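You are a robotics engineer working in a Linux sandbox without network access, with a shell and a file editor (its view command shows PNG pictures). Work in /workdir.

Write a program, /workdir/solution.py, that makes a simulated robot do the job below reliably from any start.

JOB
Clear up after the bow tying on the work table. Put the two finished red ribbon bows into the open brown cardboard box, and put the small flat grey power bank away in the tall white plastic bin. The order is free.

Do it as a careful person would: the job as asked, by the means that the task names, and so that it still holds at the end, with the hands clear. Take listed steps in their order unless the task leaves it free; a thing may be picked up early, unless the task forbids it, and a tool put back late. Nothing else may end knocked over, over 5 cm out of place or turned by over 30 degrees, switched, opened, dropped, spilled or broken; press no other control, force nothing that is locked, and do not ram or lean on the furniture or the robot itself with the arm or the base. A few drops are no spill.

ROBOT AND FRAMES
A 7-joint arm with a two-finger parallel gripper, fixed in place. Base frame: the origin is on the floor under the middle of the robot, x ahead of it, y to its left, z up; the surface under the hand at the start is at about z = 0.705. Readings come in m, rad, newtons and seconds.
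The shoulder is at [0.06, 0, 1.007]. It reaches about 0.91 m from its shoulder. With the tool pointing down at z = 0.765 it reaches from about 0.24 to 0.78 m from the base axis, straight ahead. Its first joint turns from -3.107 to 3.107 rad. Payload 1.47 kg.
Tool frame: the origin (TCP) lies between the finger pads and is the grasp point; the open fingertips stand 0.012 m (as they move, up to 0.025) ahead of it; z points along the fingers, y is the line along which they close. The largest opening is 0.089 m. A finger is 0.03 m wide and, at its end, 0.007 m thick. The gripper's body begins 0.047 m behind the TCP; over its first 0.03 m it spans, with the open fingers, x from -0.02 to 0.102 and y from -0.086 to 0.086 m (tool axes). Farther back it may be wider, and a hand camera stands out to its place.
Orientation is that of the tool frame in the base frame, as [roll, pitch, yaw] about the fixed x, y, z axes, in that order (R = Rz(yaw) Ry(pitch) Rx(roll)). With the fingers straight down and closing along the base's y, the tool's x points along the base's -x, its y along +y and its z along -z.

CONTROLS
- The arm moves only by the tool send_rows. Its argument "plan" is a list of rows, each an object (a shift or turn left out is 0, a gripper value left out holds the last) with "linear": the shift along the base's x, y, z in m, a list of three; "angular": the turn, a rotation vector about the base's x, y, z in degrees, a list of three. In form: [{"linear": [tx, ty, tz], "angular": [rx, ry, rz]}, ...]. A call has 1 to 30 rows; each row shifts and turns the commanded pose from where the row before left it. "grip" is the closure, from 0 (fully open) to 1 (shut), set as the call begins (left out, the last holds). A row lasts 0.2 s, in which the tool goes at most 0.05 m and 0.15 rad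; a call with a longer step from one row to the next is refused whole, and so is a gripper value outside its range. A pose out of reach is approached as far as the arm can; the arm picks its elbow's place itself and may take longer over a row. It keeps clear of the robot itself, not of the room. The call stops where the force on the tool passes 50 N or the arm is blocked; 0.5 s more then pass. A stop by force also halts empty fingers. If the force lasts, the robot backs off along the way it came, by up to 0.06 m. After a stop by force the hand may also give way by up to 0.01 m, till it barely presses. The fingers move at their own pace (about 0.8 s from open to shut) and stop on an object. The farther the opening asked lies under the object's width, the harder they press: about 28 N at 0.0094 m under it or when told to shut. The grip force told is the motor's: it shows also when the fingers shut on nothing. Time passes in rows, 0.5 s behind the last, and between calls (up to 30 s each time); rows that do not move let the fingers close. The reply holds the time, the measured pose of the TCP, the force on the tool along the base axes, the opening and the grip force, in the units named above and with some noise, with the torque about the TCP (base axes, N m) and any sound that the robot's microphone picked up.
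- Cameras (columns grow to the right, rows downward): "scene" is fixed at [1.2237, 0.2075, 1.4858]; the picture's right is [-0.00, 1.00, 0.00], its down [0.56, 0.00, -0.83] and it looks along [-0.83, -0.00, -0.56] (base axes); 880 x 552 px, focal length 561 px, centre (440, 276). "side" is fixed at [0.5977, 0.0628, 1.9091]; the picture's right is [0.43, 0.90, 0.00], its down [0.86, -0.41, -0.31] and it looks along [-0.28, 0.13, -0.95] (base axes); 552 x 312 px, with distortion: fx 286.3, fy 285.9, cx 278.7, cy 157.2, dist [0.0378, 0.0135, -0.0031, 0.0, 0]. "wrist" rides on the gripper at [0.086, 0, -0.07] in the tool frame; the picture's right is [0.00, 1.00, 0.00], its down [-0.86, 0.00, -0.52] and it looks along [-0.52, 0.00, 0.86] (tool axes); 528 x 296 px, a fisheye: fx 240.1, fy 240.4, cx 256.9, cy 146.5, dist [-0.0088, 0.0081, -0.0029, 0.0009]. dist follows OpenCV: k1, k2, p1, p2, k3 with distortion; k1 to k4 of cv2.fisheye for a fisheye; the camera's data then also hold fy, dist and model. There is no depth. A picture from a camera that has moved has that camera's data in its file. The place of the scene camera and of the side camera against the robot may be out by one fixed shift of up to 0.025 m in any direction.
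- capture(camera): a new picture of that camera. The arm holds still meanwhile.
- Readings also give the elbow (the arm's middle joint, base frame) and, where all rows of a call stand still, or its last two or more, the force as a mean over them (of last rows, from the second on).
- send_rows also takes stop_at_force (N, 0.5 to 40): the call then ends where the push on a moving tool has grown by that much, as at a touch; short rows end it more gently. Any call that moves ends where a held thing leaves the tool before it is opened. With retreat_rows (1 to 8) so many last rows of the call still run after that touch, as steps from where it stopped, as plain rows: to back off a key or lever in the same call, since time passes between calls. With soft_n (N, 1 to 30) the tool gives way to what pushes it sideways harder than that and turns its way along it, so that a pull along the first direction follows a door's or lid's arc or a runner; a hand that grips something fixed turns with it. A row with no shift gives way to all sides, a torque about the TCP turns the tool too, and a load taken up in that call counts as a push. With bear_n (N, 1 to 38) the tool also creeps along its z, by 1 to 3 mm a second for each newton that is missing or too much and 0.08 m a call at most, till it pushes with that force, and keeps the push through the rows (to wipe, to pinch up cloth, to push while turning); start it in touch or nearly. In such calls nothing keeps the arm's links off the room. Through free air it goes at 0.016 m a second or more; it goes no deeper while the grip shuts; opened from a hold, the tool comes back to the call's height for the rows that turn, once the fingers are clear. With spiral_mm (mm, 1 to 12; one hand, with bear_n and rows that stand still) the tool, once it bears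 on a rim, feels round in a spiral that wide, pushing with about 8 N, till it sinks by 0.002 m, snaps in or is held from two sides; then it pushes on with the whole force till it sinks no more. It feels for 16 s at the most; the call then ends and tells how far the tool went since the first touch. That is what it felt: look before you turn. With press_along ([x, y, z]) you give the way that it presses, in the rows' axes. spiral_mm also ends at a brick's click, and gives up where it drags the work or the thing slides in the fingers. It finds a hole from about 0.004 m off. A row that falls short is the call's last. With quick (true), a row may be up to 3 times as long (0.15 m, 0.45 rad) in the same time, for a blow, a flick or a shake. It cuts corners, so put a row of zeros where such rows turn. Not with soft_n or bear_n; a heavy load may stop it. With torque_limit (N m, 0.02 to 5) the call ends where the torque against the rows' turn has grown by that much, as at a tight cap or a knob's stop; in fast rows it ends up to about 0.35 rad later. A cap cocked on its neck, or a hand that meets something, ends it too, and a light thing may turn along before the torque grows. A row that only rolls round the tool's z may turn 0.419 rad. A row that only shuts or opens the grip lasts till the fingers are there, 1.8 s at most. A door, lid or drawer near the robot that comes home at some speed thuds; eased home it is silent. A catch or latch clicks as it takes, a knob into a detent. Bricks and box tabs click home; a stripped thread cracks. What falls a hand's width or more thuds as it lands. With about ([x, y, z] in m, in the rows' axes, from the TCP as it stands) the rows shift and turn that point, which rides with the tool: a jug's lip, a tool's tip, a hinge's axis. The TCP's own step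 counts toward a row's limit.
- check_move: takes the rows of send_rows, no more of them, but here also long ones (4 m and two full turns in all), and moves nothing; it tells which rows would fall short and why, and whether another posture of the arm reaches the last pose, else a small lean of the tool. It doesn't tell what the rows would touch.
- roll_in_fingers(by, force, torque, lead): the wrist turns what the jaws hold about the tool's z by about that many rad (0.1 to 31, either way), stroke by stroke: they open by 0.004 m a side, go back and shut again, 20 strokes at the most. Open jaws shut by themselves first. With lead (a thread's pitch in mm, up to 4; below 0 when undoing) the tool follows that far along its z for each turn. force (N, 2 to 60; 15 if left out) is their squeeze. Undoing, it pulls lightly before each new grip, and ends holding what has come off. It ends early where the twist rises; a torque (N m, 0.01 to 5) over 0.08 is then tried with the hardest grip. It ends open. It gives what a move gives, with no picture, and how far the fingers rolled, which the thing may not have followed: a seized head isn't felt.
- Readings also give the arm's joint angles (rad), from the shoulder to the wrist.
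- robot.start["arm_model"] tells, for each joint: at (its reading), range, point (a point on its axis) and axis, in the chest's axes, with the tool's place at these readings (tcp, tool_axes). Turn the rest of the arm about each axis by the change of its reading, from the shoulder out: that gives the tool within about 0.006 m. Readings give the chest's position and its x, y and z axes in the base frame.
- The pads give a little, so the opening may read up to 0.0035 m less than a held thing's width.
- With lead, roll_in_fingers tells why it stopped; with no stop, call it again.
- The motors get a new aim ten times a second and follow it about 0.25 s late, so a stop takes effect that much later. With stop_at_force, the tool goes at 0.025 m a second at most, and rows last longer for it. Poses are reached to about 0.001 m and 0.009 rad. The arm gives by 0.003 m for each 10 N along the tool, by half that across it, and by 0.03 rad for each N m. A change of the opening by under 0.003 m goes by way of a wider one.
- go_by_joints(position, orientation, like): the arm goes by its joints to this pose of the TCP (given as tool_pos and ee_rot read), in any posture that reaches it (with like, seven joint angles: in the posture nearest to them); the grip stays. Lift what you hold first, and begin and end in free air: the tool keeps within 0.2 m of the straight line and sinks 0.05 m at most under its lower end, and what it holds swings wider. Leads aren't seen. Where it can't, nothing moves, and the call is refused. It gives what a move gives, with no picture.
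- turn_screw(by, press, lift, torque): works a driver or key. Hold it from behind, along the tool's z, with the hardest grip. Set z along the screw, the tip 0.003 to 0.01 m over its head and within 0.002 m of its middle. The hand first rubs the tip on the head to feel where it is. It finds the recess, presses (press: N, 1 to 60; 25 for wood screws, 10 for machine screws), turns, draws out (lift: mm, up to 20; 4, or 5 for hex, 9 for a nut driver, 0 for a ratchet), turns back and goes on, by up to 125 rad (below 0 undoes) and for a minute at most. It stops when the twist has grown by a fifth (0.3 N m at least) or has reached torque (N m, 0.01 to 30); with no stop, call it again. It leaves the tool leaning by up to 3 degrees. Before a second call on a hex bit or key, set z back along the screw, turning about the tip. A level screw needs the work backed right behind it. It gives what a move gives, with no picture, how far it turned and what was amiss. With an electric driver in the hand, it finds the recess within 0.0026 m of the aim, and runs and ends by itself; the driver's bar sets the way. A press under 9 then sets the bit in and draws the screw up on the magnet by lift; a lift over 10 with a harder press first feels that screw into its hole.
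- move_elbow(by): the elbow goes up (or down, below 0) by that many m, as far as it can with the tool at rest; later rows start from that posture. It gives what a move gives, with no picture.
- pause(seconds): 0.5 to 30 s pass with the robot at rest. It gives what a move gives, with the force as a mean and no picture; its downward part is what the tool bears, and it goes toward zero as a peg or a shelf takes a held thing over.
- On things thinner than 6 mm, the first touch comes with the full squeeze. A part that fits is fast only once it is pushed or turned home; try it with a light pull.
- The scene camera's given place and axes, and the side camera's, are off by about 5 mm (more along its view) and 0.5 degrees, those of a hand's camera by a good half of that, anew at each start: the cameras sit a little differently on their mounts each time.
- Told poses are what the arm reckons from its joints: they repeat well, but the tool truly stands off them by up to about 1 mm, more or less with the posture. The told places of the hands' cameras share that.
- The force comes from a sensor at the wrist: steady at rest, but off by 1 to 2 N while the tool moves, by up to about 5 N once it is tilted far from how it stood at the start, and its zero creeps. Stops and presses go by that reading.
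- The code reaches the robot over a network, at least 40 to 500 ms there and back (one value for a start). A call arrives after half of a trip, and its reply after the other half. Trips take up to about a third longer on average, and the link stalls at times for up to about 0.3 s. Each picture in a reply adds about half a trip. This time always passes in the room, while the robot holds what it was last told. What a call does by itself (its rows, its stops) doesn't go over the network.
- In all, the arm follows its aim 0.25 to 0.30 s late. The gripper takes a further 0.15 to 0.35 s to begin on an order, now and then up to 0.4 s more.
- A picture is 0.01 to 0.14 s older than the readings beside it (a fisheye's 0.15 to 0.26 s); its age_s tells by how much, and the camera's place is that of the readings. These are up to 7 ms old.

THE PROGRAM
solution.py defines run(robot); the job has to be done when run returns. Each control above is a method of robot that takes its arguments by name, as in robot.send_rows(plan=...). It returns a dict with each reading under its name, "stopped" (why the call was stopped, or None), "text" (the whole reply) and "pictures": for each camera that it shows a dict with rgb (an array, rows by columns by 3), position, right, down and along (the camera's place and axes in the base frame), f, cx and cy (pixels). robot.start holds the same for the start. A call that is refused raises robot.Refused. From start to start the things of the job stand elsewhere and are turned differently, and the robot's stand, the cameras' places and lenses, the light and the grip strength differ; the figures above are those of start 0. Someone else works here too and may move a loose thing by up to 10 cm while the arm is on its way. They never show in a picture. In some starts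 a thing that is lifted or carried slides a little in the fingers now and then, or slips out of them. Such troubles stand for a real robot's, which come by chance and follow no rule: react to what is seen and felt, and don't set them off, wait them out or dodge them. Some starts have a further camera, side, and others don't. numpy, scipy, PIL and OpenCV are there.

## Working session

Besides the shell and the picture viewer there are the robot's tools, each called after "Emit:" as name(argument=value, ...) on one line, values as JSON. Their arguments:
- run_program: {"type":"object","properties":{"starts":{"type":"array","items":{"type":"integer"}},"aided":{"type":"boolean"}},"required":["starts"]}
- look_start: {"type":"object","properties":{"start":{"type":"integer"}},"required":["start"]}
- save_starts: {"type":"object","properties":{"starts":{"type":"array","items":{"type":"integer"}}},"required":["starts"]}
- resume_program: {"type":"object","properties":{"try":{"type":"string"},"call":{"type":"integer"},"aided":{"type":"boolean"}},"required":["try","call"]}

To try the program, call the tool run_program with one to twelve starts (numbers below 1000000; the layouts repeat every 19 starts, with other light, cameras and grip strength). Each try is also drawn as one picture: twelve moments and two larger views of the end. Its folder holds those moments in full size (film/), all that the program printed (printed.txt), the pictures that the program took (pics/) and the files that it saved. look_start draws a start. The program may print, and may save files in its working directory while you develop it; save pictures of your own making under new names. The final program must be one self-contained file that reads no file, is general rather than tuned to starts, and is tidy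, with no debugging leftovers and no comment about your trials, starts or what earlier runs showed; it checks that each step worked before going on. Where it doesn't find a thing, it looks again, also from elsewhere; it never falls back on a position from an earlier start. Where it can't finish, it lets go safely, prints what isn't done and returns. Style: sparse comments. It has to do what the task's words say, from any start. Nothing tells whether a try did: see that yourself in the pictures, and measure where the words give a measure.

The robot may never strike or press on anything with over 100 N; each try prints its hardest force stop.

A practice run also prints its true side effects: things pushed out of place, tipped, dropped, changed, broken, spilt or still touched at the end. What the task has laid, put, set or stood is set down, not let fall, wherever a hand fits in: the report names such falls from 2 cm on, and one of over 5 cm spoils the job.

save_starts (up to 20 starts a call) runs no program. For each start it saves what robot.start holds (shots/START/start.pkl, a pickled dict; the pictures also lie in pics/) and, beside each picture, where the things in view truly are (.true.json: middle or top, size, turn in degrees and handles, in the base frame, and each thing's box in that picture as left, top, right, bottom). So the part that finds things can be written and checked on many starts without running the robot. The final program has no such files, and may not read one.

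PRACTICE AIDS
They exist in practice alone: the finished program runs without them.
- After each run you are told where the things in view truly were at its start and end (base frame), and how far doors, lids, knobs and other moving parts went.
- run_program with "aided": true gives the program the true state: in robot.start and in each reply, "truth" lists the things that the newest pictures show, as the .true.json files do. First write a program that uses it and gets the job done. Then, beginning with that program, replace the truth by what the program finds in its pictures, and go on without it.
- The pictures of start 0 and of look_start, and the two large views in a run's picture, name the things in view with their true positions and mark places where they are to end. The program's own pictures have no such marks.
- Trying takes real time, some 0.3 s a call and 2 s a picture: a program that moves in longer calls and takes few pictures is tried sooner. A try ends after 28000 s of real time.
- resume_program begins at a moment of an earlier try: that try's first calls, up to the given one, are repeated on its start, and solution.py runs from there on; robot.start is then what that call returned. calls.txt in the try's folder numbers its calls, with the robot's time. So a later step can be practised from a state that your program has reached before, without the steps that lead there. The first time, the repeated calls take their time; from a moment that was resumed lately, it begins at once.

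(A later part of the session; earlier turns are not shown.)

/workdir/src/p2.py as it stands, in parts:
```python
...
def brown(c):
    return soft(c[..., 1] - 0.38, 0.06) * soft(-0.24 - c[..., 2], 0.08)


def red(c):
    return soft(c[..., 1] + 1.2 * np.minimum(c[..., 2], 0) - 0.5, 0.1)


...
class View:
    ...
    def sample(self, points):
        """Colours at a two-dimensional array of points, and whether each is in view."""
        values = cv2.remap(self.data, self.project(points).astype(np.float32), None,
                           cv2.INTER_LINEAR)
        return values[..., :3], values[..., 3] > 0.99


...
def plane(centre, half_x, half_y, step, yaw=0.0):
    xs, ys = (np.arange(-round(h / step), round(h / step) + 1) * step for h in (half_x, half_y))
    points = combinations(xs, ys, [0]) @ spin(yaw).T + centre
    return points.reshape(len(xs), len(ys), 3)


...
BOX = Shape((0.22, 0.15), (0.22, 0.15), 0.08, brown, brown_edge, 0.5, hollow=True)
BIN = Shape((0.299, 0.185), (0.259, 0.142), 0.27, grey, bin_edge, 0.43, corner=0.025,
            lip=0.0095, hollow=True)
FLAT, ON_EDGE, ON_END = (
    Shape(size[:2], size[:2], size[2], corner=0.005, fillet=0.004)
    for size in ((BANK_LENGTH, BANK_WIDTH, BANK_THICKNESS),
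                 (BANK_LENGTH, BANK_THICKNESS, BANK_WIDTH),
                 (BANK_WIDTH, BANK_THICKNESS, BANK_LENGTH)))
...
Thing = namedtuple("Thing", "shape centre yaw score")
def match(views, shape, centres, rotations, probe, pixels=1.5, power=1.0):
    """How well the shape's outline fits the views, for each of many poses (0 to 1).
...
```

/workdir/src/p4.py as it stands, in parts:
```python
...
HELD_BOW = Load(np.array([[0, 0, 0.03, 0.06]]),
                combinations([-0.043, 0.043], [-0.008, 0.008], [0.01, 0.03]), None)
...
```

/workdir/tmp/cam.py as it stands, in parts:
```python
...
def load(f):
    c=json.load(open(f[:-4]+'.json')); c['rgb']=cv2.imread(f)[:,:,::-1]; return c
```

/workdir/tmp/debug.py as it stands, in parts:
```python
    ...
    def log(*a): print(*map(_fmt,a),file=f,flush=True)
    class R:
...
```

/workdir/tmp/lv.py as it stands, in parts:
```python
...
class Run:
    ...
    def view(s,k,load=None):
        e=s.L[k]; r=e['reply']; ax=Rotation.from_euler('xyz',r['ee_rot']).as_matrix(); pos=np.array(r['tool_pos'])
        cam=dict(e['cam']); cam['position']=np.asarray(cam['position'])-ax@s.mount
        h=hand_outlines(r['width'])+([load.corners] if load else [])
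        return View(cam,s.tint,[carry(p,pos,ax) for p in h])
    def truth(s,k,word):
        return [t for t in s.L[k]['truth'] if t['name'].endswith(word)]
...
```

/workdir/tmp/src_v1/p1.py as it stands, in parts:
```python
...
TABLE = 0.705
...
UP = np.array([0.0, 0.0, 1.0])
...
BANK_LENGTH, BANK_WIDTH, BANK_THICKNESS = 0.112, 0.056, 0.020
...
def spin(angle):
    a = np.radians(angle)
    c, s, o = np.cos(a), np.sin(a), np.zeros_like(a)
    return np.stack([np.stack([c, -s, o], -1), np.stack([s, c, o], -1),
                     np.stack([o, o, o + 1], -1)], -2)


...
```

```bash
cd /workdir && cat src/p5.py; cat tmp/debug.py; cat tmp/ed.py tmp/lv.py tmp/lg.sh tmp/show.py
```

```text
# ---------------------------------------------------------------- the job

class Job:
    def __init__(self, robot):
        self.robot, self.arm = robot, Arm(robot)
        self.tint = self.mount = None
        self.ground = self.box = self.bin = self.bank = None
        self.bows, self.boxed, self.free_end = [], 0.0, 1
        self.bank_last_at = self.taken_from = self.floor = None
        self.bank_in_bin, self.tried = False, []

    def go(self, goal):
        arm, things = self.arm, [self.box, self.bin, self.bank]
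        arm.move(*route(arm.pose, goal,
                        lambda poses: gaps(poses, arm.opening, arm.load, things, self.ground)))

    def look(self):
        camera = dict(self.robot.capture(camera="wrist")["pictures"]["wrist"])
        position, axes = self.arm.measured()
        if self.tint is None:
            self.tint = table_tint(camera["rgb"])
            start = self.robot.start
            self.mount = mount_error([
                (View(camera, self.tint, []), position, axes),
                (View(start["pictures"]["wrist"], self.tint, []), *Arm(self.robot).measured())])
        camera["position"] = np.asarray(camera["position"]) - axes @ self.mount
        hidden = hand_outlines(self.arm.reply["width"])
        if self.arm.load:
            hidden.append(self.arm.load.corners)
        return View(camera, self.tint, [carry(points, position, axes) for points in hidden])

    def survey(self):
        """Looks over the table, from more and more places as long as something is missing."""
        self.arm.grip(FULL_OPENING)
        views = []
        for azimuth, radius, height in VIEWPOINTS:
            self.go(np.r_[from_polar(azimuth, radius), height, azimuth, LOOK_DOWN])
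            views.append(self.look())
            if len(views) >= 2 and self.identify(views):
                return

    def identify(self, views):
        ground = self.ground = Ground(views)

        def find(shape, middle=SHOULDER + [0.4, 0, 0], half=0.95):
            found = search(views, shape, middle, half, ground.on_table)
            return [thing for thing in found if thing.score > shape.least_score]

        self.bin = best_of(find(BIN))
        if self.bin:
            views = [view.without(self.bin) for view in views]
        self.box = best_of(find(BOX))
        self.bows = ground.bows(self.box)
        self.boxed = red_in_box(views, self.box).sum() if self.box else 0.0
        self.bank = None
        if not self.bank_in_bin:
            found, last = find(FLAT), self.bank_last_at
            if last is not None:
                found += find(ON_EDGE, last, 0.3) + find(ON_END, last, 0.15)
                found = [t._replace(score=t.score - 0.4 * np.linalg.norm(t.centre - last)) for t in found]
            self.bank = best_of(thing for thing in found if thing.score > 0.63)
        if self.bank:
            self.bank_last_at = self.bank.centre
            ground.leave_out(self.bank)
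        bows_seen = len(self.bows) + self.boxed > BOW_COUNT - 0.8
        return self.bin and self.box and bows_seen and (self.bank or self.bank_in_bin)

    def sight(self, thing, view=None):
        """Where a thing is now: it may have been moved since it was last seen."""
        view = view or self.look()
        if thing.shape is None:
            found = bows_near([view], thing.centre, 0.02, 0.001)
            found = found or bows_near([view], thing.centre, 0.13, 0.002)
            if not found:
                raise Retry("a bow is not where it was")
            return found[0]
        seen = polish([view], thing)
        if seen.score < thing.shape.least_score + 0.12:
            found = best_of(search([view], thing.shape, thing.centre, 0.14, self.ground.on_table))
            if found and found.score > seen.score + 0.05:
                seen = polish([view], found)
        if seen.score < thing.shape.least_score:
            raise Retry("a thing is not as it was")
        return seen._replace(yaw=thing.yaw + wrap(seen.yaw - thing.yaw, 180))

    def surround(self, thing, plan):
        """Brings the open fingers round a thing, following it if it moves meanwhile."""
        arm, grip = self.arm, None
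        for _ in range(5):
            if grip is None:
                grip = plan(thing)
                self.tried.append(grip)
            self.go(raised(grip_pose(thing, grip), 0.07))
            arm.grip(grip.opening)
            before, thing = thing, self.sight(thing)
            if shift(before, thing) < 0.02:
                pose = grip_pose(thing, grip)
                arm.move(raised(pose, 0.06))
                arrived = arm.feel([pose])
                # so close a view tells that the thing is there, but less well than the last where
                if arrived and shift(thing, self.sight(thing)) < 0.025:
                    self.taken_from = (pose, grip.opening)
                    return thing, grip
                arm.move(raised(arm.pose, 0.07), step=0.015)
            else:
                grip = None
        raise Retry("the fingers did not get round it")

    def lift(self, load, by):
        self.arm.load = load
        self.arm.move(raised(self.arm.pose, by), step=0.02)

    def release(self, opening, lift):
        self.arm.load = None
        self.arm.grip(opening)
        self.arm.move(raised(self.arm.pose, lift), step=0.015)

    def pinch_knot(self, height):
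        """Grips the knot between the fingertips, a little lower after each miss."""
        arm = self.arm
        unloaded = arm.rest_at(arm.pose[2])
        for z in height - 0.0015 * np.arange(5):
            arm.grip(KNOT_WIDTH + 0.003)
            pressing = arm.rest_at(z) - unloaded > 1
            if pressing:
                arm.rest_at(z + 0.002)
            arm.grip(KNOT_WIDTH - 0.0055)
            if arm.reply["width"] > KNOT_WIDTH - 0.0046:
                return
            if pressing:
                break
        arm.grip(0.04)
        raise Retry("the grip missed the knot")

    def move_bow(self, bow):
        arm = self.arm
        around = plane(np.r_[bow.centre[:2], TABLE], 0.04, 0.04, 0.01)
        support = TABLE if self.ground.at(self.ground.bare, around).mean() > 0.2 else FLOOR
        bow, _ = self.surround(bow, lambda seen: plan_bow_grip(seen, support, [self.box, self.bin]))
        tails = np.sign(spin(bow.yaw)[:, 1] @ spin(arm.pose[3])[:, 1])
        self.pinch_knot(support + KNOT_GRIP)
        self.lift(HELD_BOW, 0.09)
        for _ in range(5):
            self.go(plan_bow_release(self.box, self.free_end, tails, arm.pose[3])[0])
            before, self.box = self.box, self.sight(self.box)
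            if shift(before, self.box) > 0.025:
                continue
            over, rim, floor = plan_bow_release(self.box, self.free_end, tails, arm.pose[3])
            arm.move(over, rim, step=0.015)
            if box_is_beneath(self.look(), self.box):
                arrived = arm.feel([floor])
                if arrived and box_is_beneath(self.look(), self.box):
                    self.release(0.03, 0.12)
                    self.free_end = -self.free_end
                    return
            arm.move(raised(arm.pose, over[2] - arm.pose[2]), step=0.02)
        raise Retry("the bow could not be laid in the box")

    def move_bows(self):
        self.free_end = (-1, 1)[red_in_box(self.ground.views, self.box).argmin()]
        for bow in self.bows:
            self.move_bow(bow)

    def look_into_bin(self):
        self.arm.grip(FULL_OPENING)
        for _ in range(3):
            azimuth = polar(self.bin.centre)[0]
            heading = azimuth + wrap(self.bin.yaw - azimuth, 180)
            place = self.bin.centre - 0.045 * spin(heading)[:, 0]
            self.go(at_height(np.r_[place[:2], 1.14, heading, LOOK_DOWN], 1.14))
            view = self.look()
            before, self.bin = self.bin, self.sight(self.bin, view)
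            if shift(before, self.bin) < 0.03:
                return BinFloor(view, self.bin)
        raise Retry("the bin is not where it was")

    def take_bank(self, plan):
        def plan_for(seen):
            self.bank, self.bank_last_at = seen, seen.centre
            self.ground.leave_out(seen)
            return plan(seen)

        bank, grip = self.surround(self.bank, plan_for)
        width = BANK_WIDTH if bank.shape is FLAT else BANK_THICKNESS
        load, self.bank = held_bank(bank, self.arm.pose), None
        self.arm.grip(width - 0.0105)
        if abs(self.arm.reply["width"] - width) > 0.005:
            self.arm.grip(grip.opening)
            raise Retry("the grip missed the power bank")
        self.lift(load, 0.08)
        return grip

    def stand_bank_up(self):
        plans = []

        def plan(bank):
            plans.append(plan_stand_up(bank, [self.box, self.bin], self.ground, self.tried))
            return plans[-1][0]

        self.take_bank(plan)
        grip, pose, bank = plans[-1]
        pose[:3] = bank.centre - tool_axes(pose) @ self.arm.load.centre
        self.go(raised(pose, 0.05))
        if not self.arm.touch_down(pose, 0.02):
            raise Retry("the power bank did not come to rest on the table")
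        self.bank, self.bank_last_at = bank, bank.centre
        self.release(grip.opening, 0.08)

    def lower_into_bin(self, pitch):
        """True once the held bank has been let go at the bottom, False if the bin has moved."""
        arm = self.arm
        landing, cost, short = plan_landing(self.bin, self.floor, arm.load, pitch)
        if cost > IMPOSSIBLE:
            raise Retry("the bottom of the bin is out of reach")
        way = plan_descent(self.bin, landing, arm.load)
        self.go(way[0])
        planned_for, self.bin = self.bin, self.sight(self.bin)
        if shift(planned_for, self.bin) > 0.008:
            return False
        try:
            arm.move(*way[1:4], step=0.005, stop_at_force=6)
            self.bin = self.sight(self.bin)
            if shift(planned_for, self.bin) > 0.015:
                return False
            arm.move(*way[4:], step=0.005, stop_at_force=6)
            if short:
                arm.move(landing, step=0.005, stop_at_force=4)
            elif not arm.touch_down(landing, 0.02):
                raise Retry("the power bank did not come to rest in the bin")
            arm.load = None
            arm.grip(0.032)
            return True
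        finally:
            for_retreat = [pose for pose in way[::-1] if pose[2] > arm.pose[2]]
            arm.follow(for_retreat, step=0.012)

    def move_bank(self):
        self.floor = self.look_into_bin()
        for _ in range(2):
            if self.bank.shape is not ON_END:
                self.stand_bank_up()
        if self.bank.shape is not ON_END:
            raise Retry("the power bank has not been stood up")
        grip = self.take_bank(
            lambda bank: plan_top_grip(bank, [self.box, self.bin], self.bin, self.floor, self.tried))
        if not any(self.lower_into_bin(grip.pitch) for _ in range(4)):
            raise Retry("the bin kept moving")
        self.check_bin()

    def check_bin(self):
        self.bank_in_bin = self.look_into_bin().change(self.floor) > 0.0007

    def recover(self):
        """Puts back whatever is still held, and lifts the hand clear."""
        arm = self.arm
        lost, arm.lost = arm.lost, None
        if arm.holding():
            pose, opening = self.taken_from
            self.go(raised(pose, 0.07))
            if arm.load is HELD_BOW:
                arm.feel([raised(pose, 0.012)])
            else:
                arm.touch_down(pose, 0.02)
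            arm.grip(opening)
        arm.load = None
        if arm.pose[2] < 0.9:
            arm.follow([raised(arm.pose, 0.08)], step=0.015)
        if lost and lost is not HELD_BOW:
            self.bank_last_at = np.r_[arm.pose[:2], TABLE]
            if covers(self.bin, self.bank_last_at, 0.1):
                self.check_bin()

    def left_to_do(self):
        left = []
        if self.bows or self.boxed < BOW_COUNT - 0.8:
            left.append("the bows are not both in the box")
        if not self.bank_in_bin:
            left.append("the power bank is not in the bin")
        return left


def run(robot):
    job = Job(robot)
    bow_tries = bank_tries = 0
    for _ in range(14):
        try:
            job.survey()
            if job.bows and job.box and bow_tries < 5:
                bow_tries += 1
                job.move_bows()
            elif job.bank and job.bin and bank_tries < 6:
                bank_tries += 1
                job.move_bank()
            else:
                if job.floor and job.bin and not job.bank and not job.bank_in_bin:
                    job.check_bin()
                break
        except (Retry, robot.Refused) as trouble:
            print("Looking again:", trouble)
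            try:
                job.recover()
            except (Retry, robot.Refused) as trouble:
                print("While putting it back:", trouble)
    left = job.left_to_do()
    print("Not done: " + "; ".join(left) if left else "Done.")


# ---- development logging (not part of the final program)
import pickle, time as _time, traceback
_run = run
def _fmt(x):
    if isinstance(x, Thing):
        names={id(BOX):'BOX',id(BIN):'BIN',id(FLAT):'FLAT',id(ON_EDGE):'EDGE',id(ON_END):'END',id(None):'bow'}
        return '%s(%.3f %.3f %.0f s%.2f)'%(names[id(x.shape)],x.centre[0],x.centre[1],x.yaw,x.score)
    if isinstance(x,np.ndarray): return str(np.round(x,3).tolist())
    if isinstance(x,Grip): return 'Grip(%s)'%' '.join('%.3g'%v for v in x)
    if isinstance(x,(list,tuple)): return '['+', '.join(map(_fmt,x))+']'
    if isinstance(x,(float,np.floating)): return '%.4g'%x
    return str(x)
def run(robot):
    f=open('log.txt','w'); L=[]; last={}; G=globals(); saved=[]
    def log(*a): print(*map(_fmt,a),file=f,flush=True)
    class R:
        Refused=robot.Refused; start=robot.start; n=0
        def send_rows(s,**k):
            r=robot.send_rows(**k); s.n+=1; last['r']=r
            A=Rotation.from_euler('xyz',r['ee_rot']).as_matrix()
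            log(' %d t%.0f n%d'%(s.n,r['clock'],len(k['plan'])),np.array(r['tool_pos']),'h%.0f p%.0f'%(np.degrees(np.arctan2(A[0,1],-A[1,1])),np.degrees(np.arcsin(A[2,0]))),'F',np.round(r['force'],1),'w%.4f g%.0f'%(r['width'],r['grasp_force']),'q',np.degrees(r['joint angles']).round().astype(int).tolist().__str__().replace(' ',''),r['stopped'] or '',[str(r[x])[:90] for x in r if x.startswith(('out of','sound'))] or '')
            return r
        def capture(s,**k):
            o=robot.capture(**k); s.n+=1; r=last.get('r',robot.start)
            L.append(dict(n=s.n,cam=o['pictures']['wrist'],truth=o.get('truth'),reply={k:v for k,v in r.items() if k not in('pictures','truth')}))
            log(' %d PIC %d'%(s.n,len(L)-1),*['%s(%.3f %.3f %.3f y%s t%s)'%(t['name'].split()[-1],*t['centre'],t.get('yaw'),t.get('tilt')) for t in o.get('truth',[]) if t['name'].split()[-1] in('bow','box','bin','bank')])
            return o
    def wrapm(owner,name,after):
        old=owner[name] if isinstance(owner,dict) else getattr(owner,name)
        def new(*a,**k):
            try: out=old(*a,**k)
            except Retry as e: log('RETRY in',name,e); raise
            log(name,*after(a,out)); return out
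        put=(lambda v: owner.__setitem__(name,v)) if isinstance(owner,dict) else (lambda v: setattr(owner,name,v))
        put(new); saved.append((put,old))
    wrapm(Job,'identify',lambda a,o:(a[0].bin,a[0].box,a[0].bank,a[0].bows,'boxed',a[0].boxed,'mount',a[0].mount))
    wrapm(Job,'sight',lambda a,o:(o,'shift',shift(a[1],o)))
    for n in ('move_bow','stand_bank_up','move_bank','recover','surround','lower_into_bin'): wrapm(Job,n,lambda a,o:('done',))
    wrapm(BinFloor,'change',lambda a,o:(o,)); wrapm(G,'box_is_beneath',lambda a,o:(o,))
    wrapm(G,'plan_stand_up',lambda a,o:o); wrapm(G,'plan_top_grip',lambda a,o:(o,))
    try: _run(R())
    except Exception: log(traceback.format_exc()); raise
    finally:
        for put,old in saved: put(old)
        pickle.dump(L,open('log.pkl','wb'))
def sub(f,a,b,n=1):
    s=open(f).read(); assert s.count(a)>=1,(f,a); open(f,'w').write(s.replace(a,b) if n==0 else s.replace(a,b,n))
def cut(f,a,b,new):
    s=open(f).read(); i=s.index(a); j=s.index(b,i+1) if b else len(s); open(f,'w').write(s[:i]+new+s[j:])
p1,p2,p3,p4,p5=('/workdir/src/p%d.py'%k for k in (1,2,3,4,5))
import sys,pickle; sys.path.insert(0,'/workdir')
from solution import *
from PIL import Image
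class Run:
    def __init__(s,name):
        s.name=name; s.L=pickle.load(open(f'/workdir/runs/{name}/log.pkl','rb'))
        s.tint=table_tint(s.L[0]['cam']['rgb'])
        import re
        m=re.search(r'mount (\[.*\])',open(f'/workdir/runs/{name}/log.txt').read()); s.mount=np.array(eval(m.group(1))) if m else np.zeros(3)
    def view(s,k,load=None):
        e=s.L[k]; r=e['reply']; ax=Rotation.from_euler('xyz',r['ee_rot']).as_matrix(); pos=np.array(r['tool_pos'])
        cam=dict(e['cam']); cam['position']=np.asarray(cam['position'])-ax@s.mount
        h=hand_outlines(r['width'])+([load.corners] if load else [])
        return View(cam,s.tint,[carry(p,pos,ax) for p in h])
    def truth(s,k,word):
        return [t for t in s.L[k]['truth'] if t['name'].endswith(word)]
def draw(v,things,scale=2):
    im=cv2.resize((255*(v.camera['rgb']/255.)**.75).astype(np.uint8),None,fx=scale,fy=scale,interpolation=cv2.INTER_CUBIC)
    for t in things:
        for p in v.project(carry(t.shape.points,t.centre,spin(t.yaw))): cv2.circle(im,tuple(((p+.5)*scale).astype(int).tolist()),1,(255,0,255),-1)
    return im
def save(ims,cols=2):
    while len(ims)%cols: ims.append(ims[0]*0)
    cv2.imwrite('/workdir/tmp/a.png',np.vstack([np.hstack(ims[j:j+cols]) for j in range(0,len(ims),cols)])[:,:,::-1])
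#!/bin/sh
# compact log: lg.sh run from to
sed -n "${2:-1},${3:-999}p" /workdir/runs/$1/log.txt | sed -e 's/ bow([^)]*)//g' -e 's/stopped in row \([0-9]*\): the force.*/TOUCH r\1/' -e 's/, /,/g' | awk '/PIC/{gsub(/ box\([^)]*\)/,"")}1' | cut -c1-${4:-150}
import sys,pickle,cv2,numpy as np
# usage: show.py cols scale run:pic[:x0,y0,x1,y1] ...
cols,k=int(sys.argv[1]),float(sys.argv[2]); ims=[]; C={}
for a in sys.argv[3:]:
    p=a.split(':'); L=C.setdefault(p[0],None) or pickle.load(open(f'/workdir/runs/{p[0]}/log.pkl','rb')); C[p[0]]=L
    im=L[int(p[1])]['cam']['rgb']
    if len(p)>2: x0,y0,x1,y1=map(int,p[2].split(',')); im=im[y0:y1,x0:x1]
    im=cv2.resize(im,None,fx=k,fy=k,interpolation=cv2.INTER_CUBIC); im=(255*(im/255.)**.75).astype(np.uint8)
    cv2.putText(im,p[1],(4,14),0,.5,(255,255,0),1); ims.append(im)
H=max(i.shape[0] for i in ims); W=max(i.shape[1] for i in ims)
ims=[cv2.copyMakeBorder(i,0,H-i.shape[0],0,W-i.shape[1],0) for i in ims]
while len(ims)%cols: ims.append(ims[0]*0)
cv2.imwrite('/workdir/tmp/a.png',np.vstack([np.hstack(ims[j:j+cols]) for j in range(0,len(ims),cols)])[:,:,::-1])
```

```bash
cd /workdir && ls runs | tail -30 && tmp/lg.sh 018_start42 1 110 170 | grep -v "^ [0-9]* t" | head -70; python tmp/show.py 2 1.5 018_start42:10 018_start42:11 018_start42:13 018_start42:0
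```

```text
012_start48
012_start49
012_start50
012_start51
012_start52
012_start53
012_start54
012_start55
012_start56
013_start38
013_start39
014_start39
015_start38
016_start38
017_start38
017_start41
018_start39
018_start40
018_start41
018_start42
018_start43
018_start44
018_start45
018_start46
018_start47
018_start48
018_start49
018_start50
019_start41
020_start44
 4 PIC 0 bank(0.300 0.320 0.715 y90.0 t0) bin(0.298 0.637 0.840 y-97.0 t0)
 6 PIC 1 bank(0.300 0.320 0.715 y90.0 t0) bin(0.298 0.637 0.840 y-97.0 t0)
identify BIN(0.296 0.638 83 s0.56) BOX(0.388 -0.023 60 s0.86) FLAT(0.297 0.319 90 s0.85) [bow(0.596 0.280 88 s1.28),] boxed 0 mount [0.003,-0.001,-0.009]
 9 PIC 2 bank(0.300 0.320 0.715 y90.0 t0) bin(0.298 0.637 0.840 y-97.0 t0)
sight shift 0.003
 12 PIC 3 bank(0.300 0.320 0.715 y90.0 t0) bin(0.298 0.637 0.840 y-97.0 t0)
sight shift 0.005621
surround done
 19 PIC 4 bank(0.300 0.320 0.715 y90.0 t0) bin(0.298 0.637 0.840 y-97.0 t0)
sight BOX(0.393 -0.019 60 s0.73) shift 0.006243
 21 PIC 5 bank(0.300 0.320 0.715 y90.0 t0) bin(0.298 0.637 0.840 y-97.0 t0)
box_is_beneath False
 24 PIC 6 bank(0.300 0.320 0.715 y90.0 t0) bin(0.298 0.637 0.840 y-97.0 t0)
sight BOX(0.389 -0.025 60 s0.68) shift 0.007538
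 26 PIC 7 bank(0.300 0.320 0.715 y90.0 t0) bin(0.298 0.637 0.840 y-97.0 t0)
box_is_beneath False
 29 PIC 8 bank(0.300 0.320 0.715 y90.0 t0) bin(0.298 0.637 0.840 y-97.0 t0)
sight BOX(0.393 -0.019 60 s0.67) shift 0.007331
 31 PIC 9 bank(0.300 0.320 0.715 y90.0 t0) bin(0.298 0.637 0.840 y-97.0 t0)
box_is_beneath False
 34 PIC 10 bank(0.300 0.320 0.715 y90.0 t0) bin(0.298 0.637 0.840 y-97.0 t0)
sight BOX(0.390 -0.024 60 s0.60) shift 0.006049
 36 PIC 11 bank(0.300 0.320 0.715 y90.0 t0) bin(0.298 0.637 0.840 y-97.0 t0)
box_is_beneath False
 39 PIC 12 bank(0.300 0.320 0.715 y90.0 t0) bin(0.298 0.637 0.840 y-97.0 t0)
sight BOX(0.394 -0.019 59 s0.66) shift 0.007922
 41 PIC 13 bank(0.300 0.320 0.715 y90.0 t0) bin(0.298 0.637 0.840 y-97.0 t0)
box_is_beneath False
RETRY in move_bow the bow could not be laid in the box
recover done
 49 PIC 14 bank(0.300 0.320 0.715 y90.0 t0) bin(0.298 0.637 0.840 y-97.0 t0)
 51 PIC 15 bank(0.300 0.320 0.715 y90.0 t0) bin(0.298 0.637 0.840 y-97.0 t0)
identify BIN(0.296 0.637 83 s0.56) BOX(0.388 -0.023 59 s0.87) FLAT(0.297 0.318 90 s0.85) [bow(0.582 0.184 276 s1.30),] boxed 0 mount [0.003,-0.001,-0.009]
 54 PIC 16 bank(0.300 0.320 0.715 y90.0 t0) bin(0.298 0.637 0.840 y-97.0 t0)
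sight shift 0.003606
 57 PIC 17 bank(0.300 0.320 0.715 y90.0 t0) bin(0.298 0.637 0.840 y-97.0 t0)
sight shift 0.001414
surround done
 64 PIC 18 bank(0.300 0.320 0.715 y90.0 t0) bin(0.298 0.637 0.840 y-97.0 t0)
sight BOX(0.392 -0.021 60 s0.60) shift 0.005144
 66 PIC 19 bank(0.300 0.320 0.715 y90.0 t0) bin(0.298 0.637 0.840 y-97.0 t0)
box_is_beneath True
 68 PIC 20 bank(0.300 0.320 0.715 y90.0 t0) bin(0.298 0.637 0.840 y-97.0 t0)
box_is_beneath True
move_bow done
 73 PIC 21 bank(0.300 0.320 0.715 y90.0 t0) bin(0.298 0.637 0.840 y-97.0 t0)
sight shift 0.001
 76 PIC 22 bank(0.300 0.320 0.715 y90.0 t0) bin(0.298 0.637 0.840 y-97.0 t0)
sight shift 0.002236
surround done
 83 PIC 23 bank(0.300 0.320 0.715 y90.0 t0) bin(0.298 0.637 0.840 y-97.0 t0)
```

View /workdir/tmp/a.png

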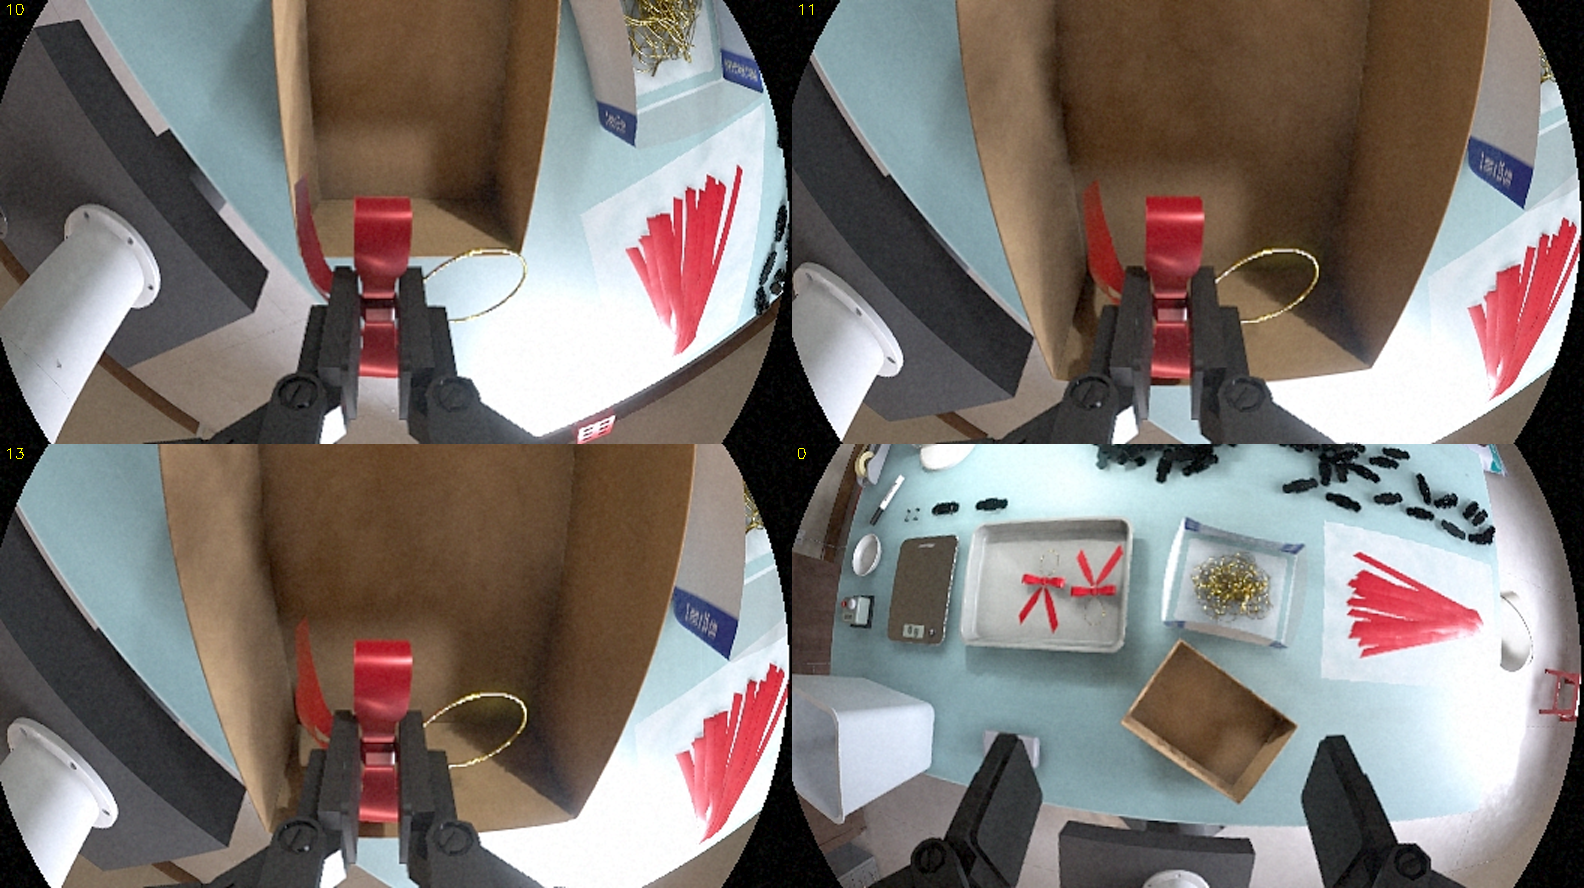

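```bash
cd /workdir/tmp && cat > t14.py <<'E'
from lv import *
import glob,re,os
def frac(view,box,m):
    opening = plane(box.centre + UP * BOX.height / 2, *(BOX.top - m), 0.004, box.yaw)
    c, seen = view.sample(opening); c=c[seen]
    other=brown(c)+red(c)<0.4
    return other.mean(), (other&(c[:,0]>np.median(c[:,0])-0.2)).mean(), (other&(c[:,0]>np.median(c[:,0]))).mean()
for d in sorted(glob.glob('/workdir/runs/018*'))+['/workdir/runs/017_start38']:
    n=os.path.basename(d); R=Run(n); txt=open(d+'/log.txt').read().split('\n'); box=None; rows=[]; neg=[]
    for i,l in enumerate(txt):
        m=re.match(r'sight BOX\((\S+) (\S+) (\S+)',l)
        if m: box=Thing(BOX,np.array([float(m[1]),float(m[2]),TABLE+.04]),float(m[3]),1)
        if l.startswith('box_is_beneath'):
            k=int(txt[i-1].split()[2]); v=R.view(k,HELD_BOW)
            rows.append(frac(v,box,.014))
            neg.append([frac(v,box._replace(centre=box.centre+spin(box.yaw+a)[:,0]*r),.014)[2] for r in (.03,.05) for a in range(0,360,45)])
    rows=np.array(rows); neg=np.array(neg)
    print(n,len(rows),rows.max(0).round(3),'neg',np.median(neg,0).round(2).tolist())
E
python t14.py
```

```text
018_start39 4 [0.002 0.002 0.001] neg [0.02, 0.04, 0.09, 0.06, 0.0, 0.15, 0.25, 0.13, 0.09, 0.09, 0.12, 0.18, 0.0, 0.34, 0.45, 0.28]
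018_start40 4 [0.002 0.002 0.002] neg [0.04, 0.1, 0.21, 0.12, 0.0, 0.17, 0.24, 0.13, 0.08, 0.28, 0.39, 0.34, 0.0, 0.36, 0.36, 0.29]
018_start41 4 [0.004 0.002 0.002] neg [0.0, 0.13, 0.2, 0.13, 0.08, 0.09, 0.16, 0.07, 0.0, 0.31, 0.32, 0.26, 0.15, 0.26, 0.3, 0.26]
018_start42 27 [0.117 0.06  0.051] neg [0.17, 0.2, 0.27, 0.2, 0.06, 0.28, 0.34, 0.24, 0.27, 0.36, 0.34, 0.32, 0.08, 0.45, 0.48, 0.42]
018_start43 4 [0.004 0.002 0.002] neg [0.04, 0.09, 0.18, 0.11, 0.0, 0.18, 0.26, 0.16, 0.1, 0.17, 0.26, 0.29, 0.0, 0.35, 0.46, 0.3]
018_start44 4 [0.001 0.001 0.001] neg [0.05, 0.09, 0.15, 0.12, 0.0, 0.14, 0.25, 0.16, 0.1, 0.18, 0.23, 0.25, 0.0, 0.31, 0.43, 0.3]
018_start45 4 [0.009 0.009 0.009] neg [0.07, 0.07, 0.11, 0.07, 0.0, 0.2, 0.26, 0.18, 0.11, 0.18, 0.18, 0.21, 0.0, 0.34, 0.45, 0.32]
018_start46 4 [0.011 0.005 0.005] neg [0.0, 0.1, 0.16, 0.07, 0.07, 0.14, 0.23, 0.14, 0.0, 0.19, 0.25, 0.17, 0.15, 0.29, 0.38, 0.28]
018_start47 4 [0.002 0.002 0.002] neg [0.01, 0.1, 0.21, 0.13, 0.0, 0.15, 0.25, 0.13, 0.09, 0.23, 0.35, 0.36, 0.0, 0.34, 0.46, 0.3]
018_start48 4 [0.006 0.006 0.006] neg [0.08, 0.13, 0.2, 0.16, 0.0, 0.15, 0.24, 0.16, 0.12, 0.25, 0.31, 0.4, 0.0, 0.31, 0.38, 0.27]
018_start49 4 [0.017 0.007 0.007] neg [0.02, 0.04, 0.05, 0.03, 0.0, 0.23, 0.31, 0.2, 0.09, 0.09, 0.09, 0.14, 0.0, 0.4, 0.49, 0.33]
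018_start50 4 [0.005 0.005 0.005] neg [0.09, 0.08, 0.08, 0.03, 0.0, 0.17, 0.25, 0.18, 0.15, 0.21, 0.16, 0.1, nan, 0.4, 0.46, 0.33]
017_start38 4 [0.004 0.004 0.004] neg [0.07, 0.15, 0.26, 0.18, 0.0, 0.15, 0.24, 0.14, 0.13, 0.31, 0.36, 0.36, 0.0, 0.3, 0.37, 0.28]/workdir/tmp/t14.py:7: RuntimeWarning: Mean of empty slice.
  return other.mean(), (other&(c[:,0]>np.median(c[:,0])-0.2)).mean(), (other&(c[:,0]>np.median(c[:,0]))).mean()
numpy/_core/_methods.py:144: RuntimeWarning: invalid value encountered in scalar divide
  ret = ret.dtype.type(ret / rcount)
numpy/_core/fromnumeric.py:3860: RuntimeWarning: Mean of empty slice.
  return _methods._mean(a, axis=axis, dtype=dtype,
numpy/_core/_methods.py:144: RuntimeWarning: invalid value encountered in divide
  ret = ret.dtype.type(ret / rcount)
```

```bash
cd /workdir/tmp && python - <<'E' 2>/dev/null
s=open('t14.py').read()
s=s.replace("(other&(c[:,0]>np.median(c[:,0])-0.2)).mean(), (other&(c[:,0]>np.median(c[:,0]))).mean()","(other&(c[:,0]>np.percentile(c[:,0],30)+0.3)).mean(), (other&(c[:,0]>np.percentile(c[:,0],30)+0.6)).mean()")
exec(s)
E
```

```text
018_start39 4 [0.002 0.001 0.001] neg [0.02, 0.03, 0.07, 0.05, 0.0, 0.14, 0.24, 0.12, 0.01, 0.06, 0.09, 0.11, 0.0, 0.23, 0.39, 0.26]
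018_start40 4 [0.002 0.002 0.002] neg [0.02, 0.09, 0.21, 0.12, 0.0, 0.17, 0.22, 0.12, 0.05, 0.27, 0.4, 0.32, 0.0, 0.11, 0.28, 0.2]
018_start41 4 [0.004 0.002 0.002] neg [0.0, 0.13, 0.2, 0.12, 0.08, 0.08, 0.11, 0.07, 0.0, 0.14, 0.32, 0.26, 0.14, 0.15, 0.13, 0.05]
018_start42 27 [0.117 0.047 0.017] neg [0.12, 0.2, 0.27, 0.2, 0.01, 0.17, 0.26, 0.18, 0.19, 0.23, 0.38, 0.0, 0.01, 0.35, 0.42, 0.33]
018_start43 4 [0.004 0.002 0.002] neg [0.02, 0.06, 0.17, 0.11, 0.0, 0.13, 0.21, 0.15, 0.04, 0.12, 0.24, 0.29, 0.0, 0.27, 0.31, 0.23]
018_start44 4 [0.001 0.001 0.001] neg [0.03, 0.09, 0.15, 0.12, 0.0, 0.14, 0.21, 0.13, 0.05, 0.18, 0.23, 0.21, 0.0, 0.16, 0.3, 0.2]
018_start45 4 [0.009 0.009 0.009] neg [0.07, 0.07, 0.08, 0.06, 0.0, 0.19, 0.26, 0.18, 0.04, 0.18, 0.14, 0.06, 0.0, 0.3, 0.44, 0.3]
018_start46 4 [0.011 0.005 0.002] neg [0.0, 0.05, 0.08, 0.05, 0.07, 0.13, 0.17, 0.1, 0.0, 0.1, 0.12, 0.14, 0.13, 0.18, 0.07, 0.04]
018_start47 4 [0.002 0.002 0.002] neg [0.01, 0.09, 0.17, 0.13, 0.0, 0.13, 0.18, 0.12, 0.07, 0.2, 0.17, 0.24, 0.0, 0.34, 0.32, 0.21]
018_start48 4 [0.006 0.006 0.006] neg [0.06, 0.1, 0.15, 0.1, 0.0, 0.13, 0.21, 0.13, 0.09, 0.17, 0.06, 0.08, 0.0, 0.26, 0.33, 0.22]
018_start49 4 [0.017 0.007 0.007] neg [0.02, 0.04, 0.04, 0.02, 0.0, 0.21, 0.3, 0.19, 0.07, 0.08, 0.07, 0.03, 0.0, 0.31, 0.49, 0.33]
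```

```bash
cd /workdir && tmp/lg.sh 019_start41 1 60 170; cat tmp/t13.py | head -50; python tmp/show.py 4 2 019_start41:{0,1,2,3,4,5,6}:170,100,350,296
```

```text
 t164 [0.3828,0.3966,0.8087] F [-0.1,0.1,0.0] w0.0201 g20.1 
PIC 0
[([0.386,0.398,0.761],-60.0,90)]
 t165 [0.3832,0.3957,0.8235] F [-0.1,0.2,-1.5] w0.0201 g20.1 
PIC 1
[([0.386,0.397,0.776],-56.0,90)]
 t167 [0.383,0.396,0.8383] F [0.2,0.0,-1.8] w0.0201 g20.5 
PIC 2
[([0.379,0.394,0.761],73.0,90)]
 t168 [0.383,0.3961,0.8535] F [0.1,0.0,-2.0] w0.0201 g20.7 
PIC 3
[([0.38,0.394,0.776],88.0,90)]
 t170 [0.3828,0.3953,0.8684] F [0.1,0.3,-2.1] w0.0201 g20.5 
PIC 4
[([0.38,0.393,0.791],87.0,90)]
 t171 [0.3831,0.3963,0.8835] F [-0.3,0.1,-2.0] w0.0201 g20.1 
PIC 5
[([0.379,0.394,0.806],83.0,90)]
 t173 [0.3827,0.3964,0.8983] F [0.0,0.1,-1.7] w0.0201 g19.7 
PIC 6
[([0.379,0.394,0.821],85.0,90)]
from lv import *
import re
ims=[]
for s in (41,48,50):
    R=Run(f'018_start{s}'); txt=open(f'/workdir/runs/018_start{s}/log.txt').read()
    k=int(re.search(r'PIC (\d+)',txt[txt.index('recover done'):]).group(1))
    V=[R.view(k),R.view(k+1)]; t=R.truth(k+1,'bank')[0]; b=R.truth(k+1,'bin')[0]; B=Thing(BIN,np.array(b['centre']),float(b['yaw']),1)
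    W=[v.without(B) for v in V]; g=Ground(V)
    c=np.array(t['centre'])
    best=best_of(refine(W,Thing(ON_END,c,float(y),1),.003) for y in range(0,180,15))
    print(s,k,c,best[1:],[round(refine([w],best,.003).score,2) for w in W],g.on_table(c))
    print('   ',[(np.round(t.centre[:2],3).tolist(),round(t.yaw),round(t.score,2)) for t in search(W,ON_END,c+[.01,.01,0],.15,g.on_table)[:4]])
    for v in V:
        u,w=(v.project(c)*4).astype(int); im=cv2.copyMakeBorder(draw(v,[best],4),200,200,200,200,0); ims.append(im[w:w+400,u+70:u+330])
save(ims,6)
```

View /workdir/tmp/a.png

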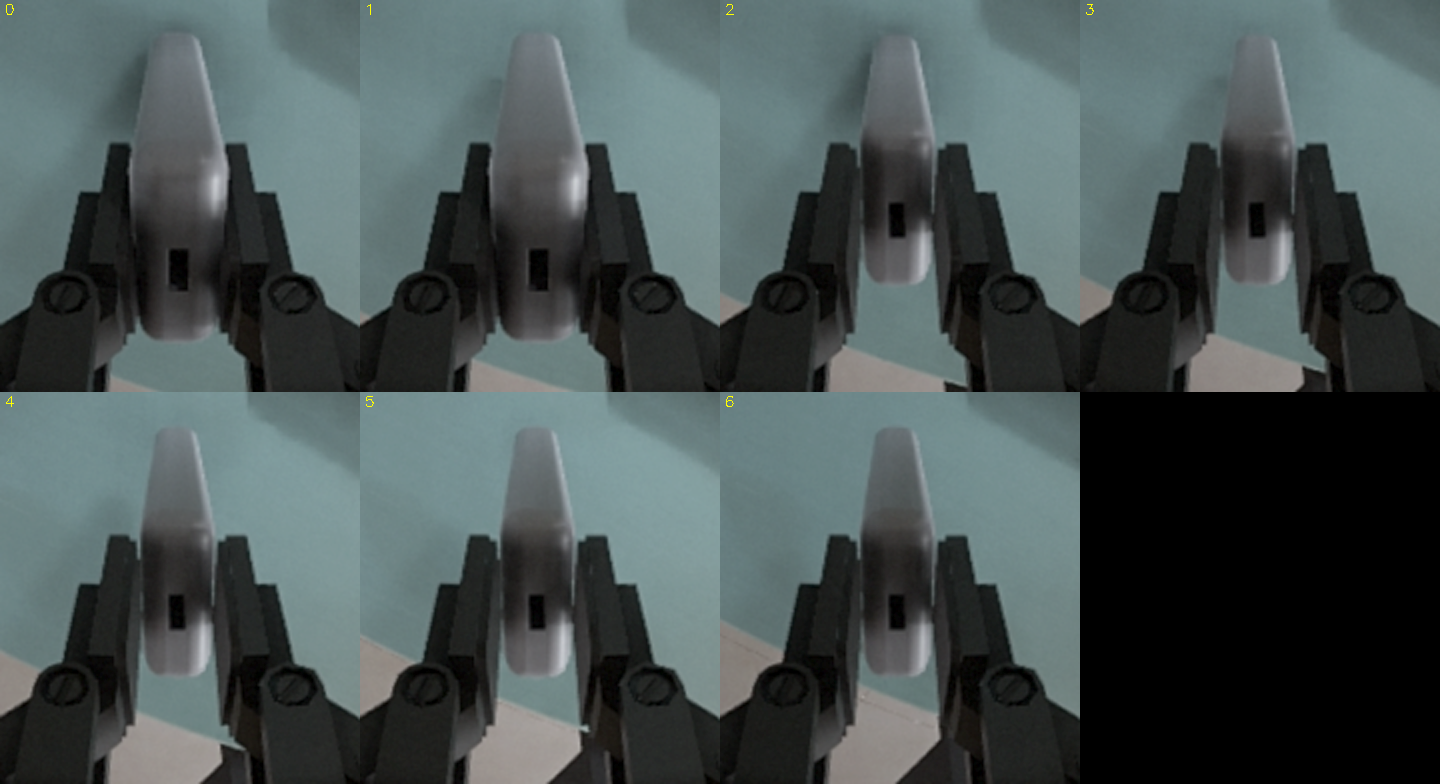

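```bash
cd /workdir/tmp && cat > t15.py <<'E'
from lv import *
import glob,re,os
def toolpose(R,k):
    r=R.L[k]['reply']; return np.array(r['tool_pos']),Rotation.from_euler('xyz',r['ee_rot']).as_matrix()
def slide(R,k0,k1,bank):
    p0,a0=toolpose(R,k0); p1,a1=toolpose(R,k1)
    v0,v1=R.view(k0),R.view(k1)
    top=plane(bank.centre+UP*BANK_LENGTH/2,BANK_WIDTH/2+.004,BANK_THICKNESS/2-.001,.001,bank.yaw)
    pts=(top-p0)@a0; down=-UP@a0
    ref=v0.sample(top)[0][...,0].ravel()
    S=np.arange(-.004,.04,.001)
    sc=[np.corrcoef(ref,v1.sample(p1+(pts+s*down)@a1.T)[0][...,0].ravel())[0,1] for s in S]
    return S[np.argmax(sc)],max(sc),sc[4]
R=Run('019_start41'); R.mount=Run('018_start41').mount
bank=Thing(ON_END,np.array([.386,.398,.761]),30.,1)
p,a=toolpose(R,0); h=np.degrees(np.arctan2(a[0,1],-a[1,1])); bank=bank._replace(yaw=h)
print([np.round(slide(R,0,k,bank),3).tolist() for k in range(1,7)])
for d in sorted(glob.glob('/workdir/runs/018*'))+['/workdir/runs/017_start38']:
    n=os.path.basename(d); R=Run(n); txt=open(d+'/log.txt').read().split('\n'); last=None
    for i,l in enumerate(txt):
        m=re.match(r'sight END\((\S+) (\S+) (\S+)',l)
        if m:
            prev=last; last=(int(txt[i-1].split()[2]),Thing(ON_END,np.array([float(m[1]),float(m[2]),.761]),float(m[3]),1))
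        if l.startswith('sight BIN') and last:
            k=int(txt[i-1].split()[2])
            if R.L[k]['reply']['width']>.025: continue
            p0,a0=toolpose(R,last[0]); p1,a1=toolpose(R,k)
            c0=(np.array(R.truth(last[0],'bank')[0]['centre'])-p0)@a0; t=R.truth(k,'bank')
            c1=(np.array(t[0]['centre'])-p1)@a1 if t else c0*np.nan
            print(n,last[0],k,'true',np.round(c1-c0,3),'est',np.round(slide(R,last[0],k,prev[1]),3))
E
python t15.py
```

```text
[[0.001, 0.976, 0.974], [0.026, 0.809, 0.012], [0.027, 0.803, 0.025], [0.028, 0.782, 0.034], [0.027, 0.769, 0.053], [0.028, 0.762, 0.029]]
018_start39 18 19 true [-0.001  0.001  0.   ] est [-0.001  0.356  0.35 ]
018_start39 18 20 true [-0.001  0.     0.   ] est [-0.001  0.446  0.444]
018_start40 18 19 true [-0. -0.  0.] est [-0.003  0.539  0.467]
018_start40 18 20 true [-0.    -0.     0.001] est [-0.003  0.614  0.587]
018_start40 18 21 true [-0.001 -0.001  0.001] est [-0.002  0.553  0.524]
018_start40 18 22 true [-0. -0.  0.] est [-0.003  0.537  0.486]
018_start40 18 23 true [ 0.    -0.001  0.001] est [-0.003  0.563  0.519]
018_start40 18 24 true [-0.    -0.001  0.   ] est [-0.002  0.614  0.596]
018_start40 29 30 true [-0.001  0.    -0.002] est [-0.003  0.546  0.495]
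018_start40 29 31 true [-0.     0.001 -0.001] est [-0.002  0.598  0.588]
018_start40 29 32 true [-0.     0.    -0.001] est [-0.002  0.554  0.545]
018_start40 29 33 true [-0.     0.    -0.001] est [-0.002  0.551  0.523]
018_start40 29 34 true [-0.001 -0.001 -0.001] est [-0.003  0.532  0.488]
018_start40 44 45 true [ 0.    -0.001  0.001] est [0.004 0.397 0.377]
018_start40 44 46 true [ 0.001 -0.001  0.   ] est [0.007 0.441 0.37 ]
018_start40 44 47 true [ 0.    -0.001  0.001] est [0.005 0.4   0.371]
018_start40 44 48 true [ 0.001 -0.001  0.001] est [0.005 0.38  0.349]
018_start40 44 49 true [ 0.    -0.001  0.001] est [0.007 0.476 0.399]
018_start40 44 50 true [ 0.    -0.     0.001] est [0.004 0.447 0.411]
018_start40 60 61 true [ 0. -0.  0.] est [0.001 0.511 0.506]
018_start40 60 62 true [0.001 0.    0.001] est [0.004 0.544 0.517]
018_start40 60 63 true [-0. -0.  0.] est [0.002 0.529 0.524]
018_start40 60 64 true [-0.    -0.001  0.   ] est [0.001 0.465 0.465]
018_start40 60 65 true [ 0.001 -0.001  0.   ] est [0.004 0.488 0.476]
018_start40 60 66 true [ 0.001 -0.001  0.   ] est [0.002 0.523 0.517]
018_start42 81 82 true [-0.    -0.002 -0.001] est [-0.001  0.76   0.285]
018_start42 81 83 true [-0.    -0.001 -0.001] est [-0.001  0.687  0.169]
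018_start42 81 84 true [-0.001 -0.002 -0.001] est [-0.001  0.702  0.274]
018_start42 81 85 true [ 0.    -0.002 -0.   ] est [-0.001  0.748  0.258]
018_start42 81 86 true [-0.    -0.001  0.   ] est [0.    0.698 0.698]
018_start42 81 87 true [ 0.    -0.001 -0.001] est [-0.001  0.741  0.253]
018_start42 92 93 true [-0.001 -0.002  0.001] est [-0.001  0.606  0.42 ]
018_start42 92 94 true [-0.    -0.002  0.   ] est [-0.001  0.577  0.331]
018_start42 92 95 true [-0.001 -0.002 -0.   ] est [-0.001  0.641  0.421]
018_start42 92 96 true [-0.001 -0.002  0.   ] est [-0.001  0.618  0.419]
018_start42 92 97 true [-0.    -0.002  0.001] est [-0.001  0.551  0.438]
018_start42 92 98 true [-0.    -0.001  0.   ] est [0.    0.571 0.571]
018_start42 103 104 true [ 0.001  0.001 -0.001] est [-0.002  0.661 -0.234]
018_start42 103 105 true [ 0.     0.002 -0.   ] est [-0.002  0.712 -0.217]
018_start42 103 106 true [ 0.001  0.002 -0.   ] est [-0.002  0.672 -0.212]
018_start42 103 107 true [ 0.     0.002 -0.   ] est [-0.002  0.672 -0.216]
018_start42 103 108 true [ 0.     0.    -0.001] est [-0.001  0.608 -0.125]
018_start43 18 19 true [ 0.001  0.001 -0.   ] est [0.016 0.149 0.107]
018_start43 18 20 true [-0.     0.001  0.001] est [-0.004  0.322  0.215]
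018_start44 29 30 true [-0.  0.  0.] est [0.001 0.782 0.78 ]
018_start44 29 31 true [-0.001  0.     0.   ] est [0.    0.796 0.796]
018_start44 29 32 true [-0.001  0.    -0.   ] est [0.  0.8 0.8]
018_start44 29 33 true [-0.001  0.    -0.   ] est [0.001 0.808 0.806]
018_start44 38 39 true [-0.005  0.     0.009] est [0.011 0.756 0.424]
018_start44 38 40 true [-0.005  0.     0.009] est [0.011 0.756 0.47 ]
018_start44 38 41 true [-0.005  0.001  0.009] est [0.012 0.745 0.407]
018_start44 38 42 true [-0.005 -0.     0.009] est [0.01  0.749 0.468]
018_start45 18 19 true [0.    0.002 0.   ] est [ 0.039  0.127 -0.114]
018_start45 18 20 true [0.001 0.002 0.   ] est [-0.004  0.064 -0.01 ]
018_start46 18 19 true [ 0.    -0.001  0.   ] est [0.039 0.26  0.087]
018_start46 18 20 true [-0.    -0.     0.001] est [ 0.039  0.035 -0.013]
018_start46 18 21 true [-0.    -0.     0.001] est [0.039 0.271 0.11 ]
018_start46 18 22 true [-0.001 -0.     0.001] est [0.039 0.271 0.116]
018_start46 18 23 true [-0.    -0.     0.001] est [0.007 0.081 0.031]
018_start47 19 20 true [ 0.    -0.001  0.   ] est [0.001 0.606 0.603]
018_start47 19 21 true [ 0.001 -0.002 -0.   ] est [0.001 0.651 0.65 ]
018_start48 19 20 true [0.    0.001 0.001] est [0.001 0.371 0.369]
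018_start48 19 21 true [-0.     0.001  0.001] est [0.001 0.195 0.182]
018_start48 19 22 true [0. 0. 0.] est [0.001 0.282 0.279]
018_start48 19 23 true [-0.  0.  0.] est [0.001 0.317 0.309]
018_start48 19 24 true [0.    0.001 0.   ] est [0.001 0.149 0.14 ]
018_start48 19 25 true [-0.     0.001  0.   ] est [0.    0.271 0.271]
018_start49 18 19 true [-0.012  0.001  0.034] est [ 0.036  0.417 -0.095]
018_start49 18 20 true [-0.012  0.002  0.033] est [0.01  0.302 0.037]
017_start38 23 24 true [ 0.001 -0.001  0.   ] est [-0.003  0.371  0.359]
017_start38 23 25 true [ 0.001 -0.001 -0.   ] est [0.003 0.449 0.444]
```

```bash
cd /workdir/tmp && cat > t16.py <<'E'
from lv import *
import glob,re,os
for d in sorted(glob.glob('/workdir/runs/01[2-8]*')):
    n=os.path.basename(d)
    if not os.path.exists(d+'/log.pkl'): continue
    L=pickle.load(open(d+'/log.pkl','rb')); last={}
    for k,e in enumerate(L):
        for t in e['truth'] or []:
            w=t['name']
            if w.split()[-1] in('box','bin','bank'):
                c=np.array(t['centre'])
                if w in last:
                    k0,c0,y0=last[w]; held=min(L[j]['reply']['width'] for j in range(k0,k+1))<.06
                    if np.linalg.norm(c-c0)>.012 and abs(c[2]-c0[2])<.002 and (w.split()[-1]!='bank' or c[2]<.72):
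                        print(n,w.split()[-1],k0,k,'by',np.round(c-c0,3)[:2],t.get('yaw'),y0,'tcp rel',np.round(np.array(L[k0]['reply']['tool_pos'])-c0,2),np.round(np.array(L[k]['reply']['tool_pos'])-c0,2),'w',round(L[k]['reply']['width'],3))
                last[w]=(k,c,t.get('yaw'))
E
python t16.py
```

```text
013_start39 bank 13 14 by [ 0.057 -0.027] 112.0 90.0 tcp rel [-0.    0.02  0.09] [0.   0.02 0.03] w 0.081
014_start39 box 6 7 by [0.045 0.042] -13.0 -13.0 tcp rel [0.24 0.13 0.33] [0.   0.   0.04] w 0.01
018_start44 box 20 21 by [ 0.    -0.019] -177.0 179.0 tcp rel [-0.08  0.21  0.06] [ 0.01 -0.02  0.45] w 0.089
```

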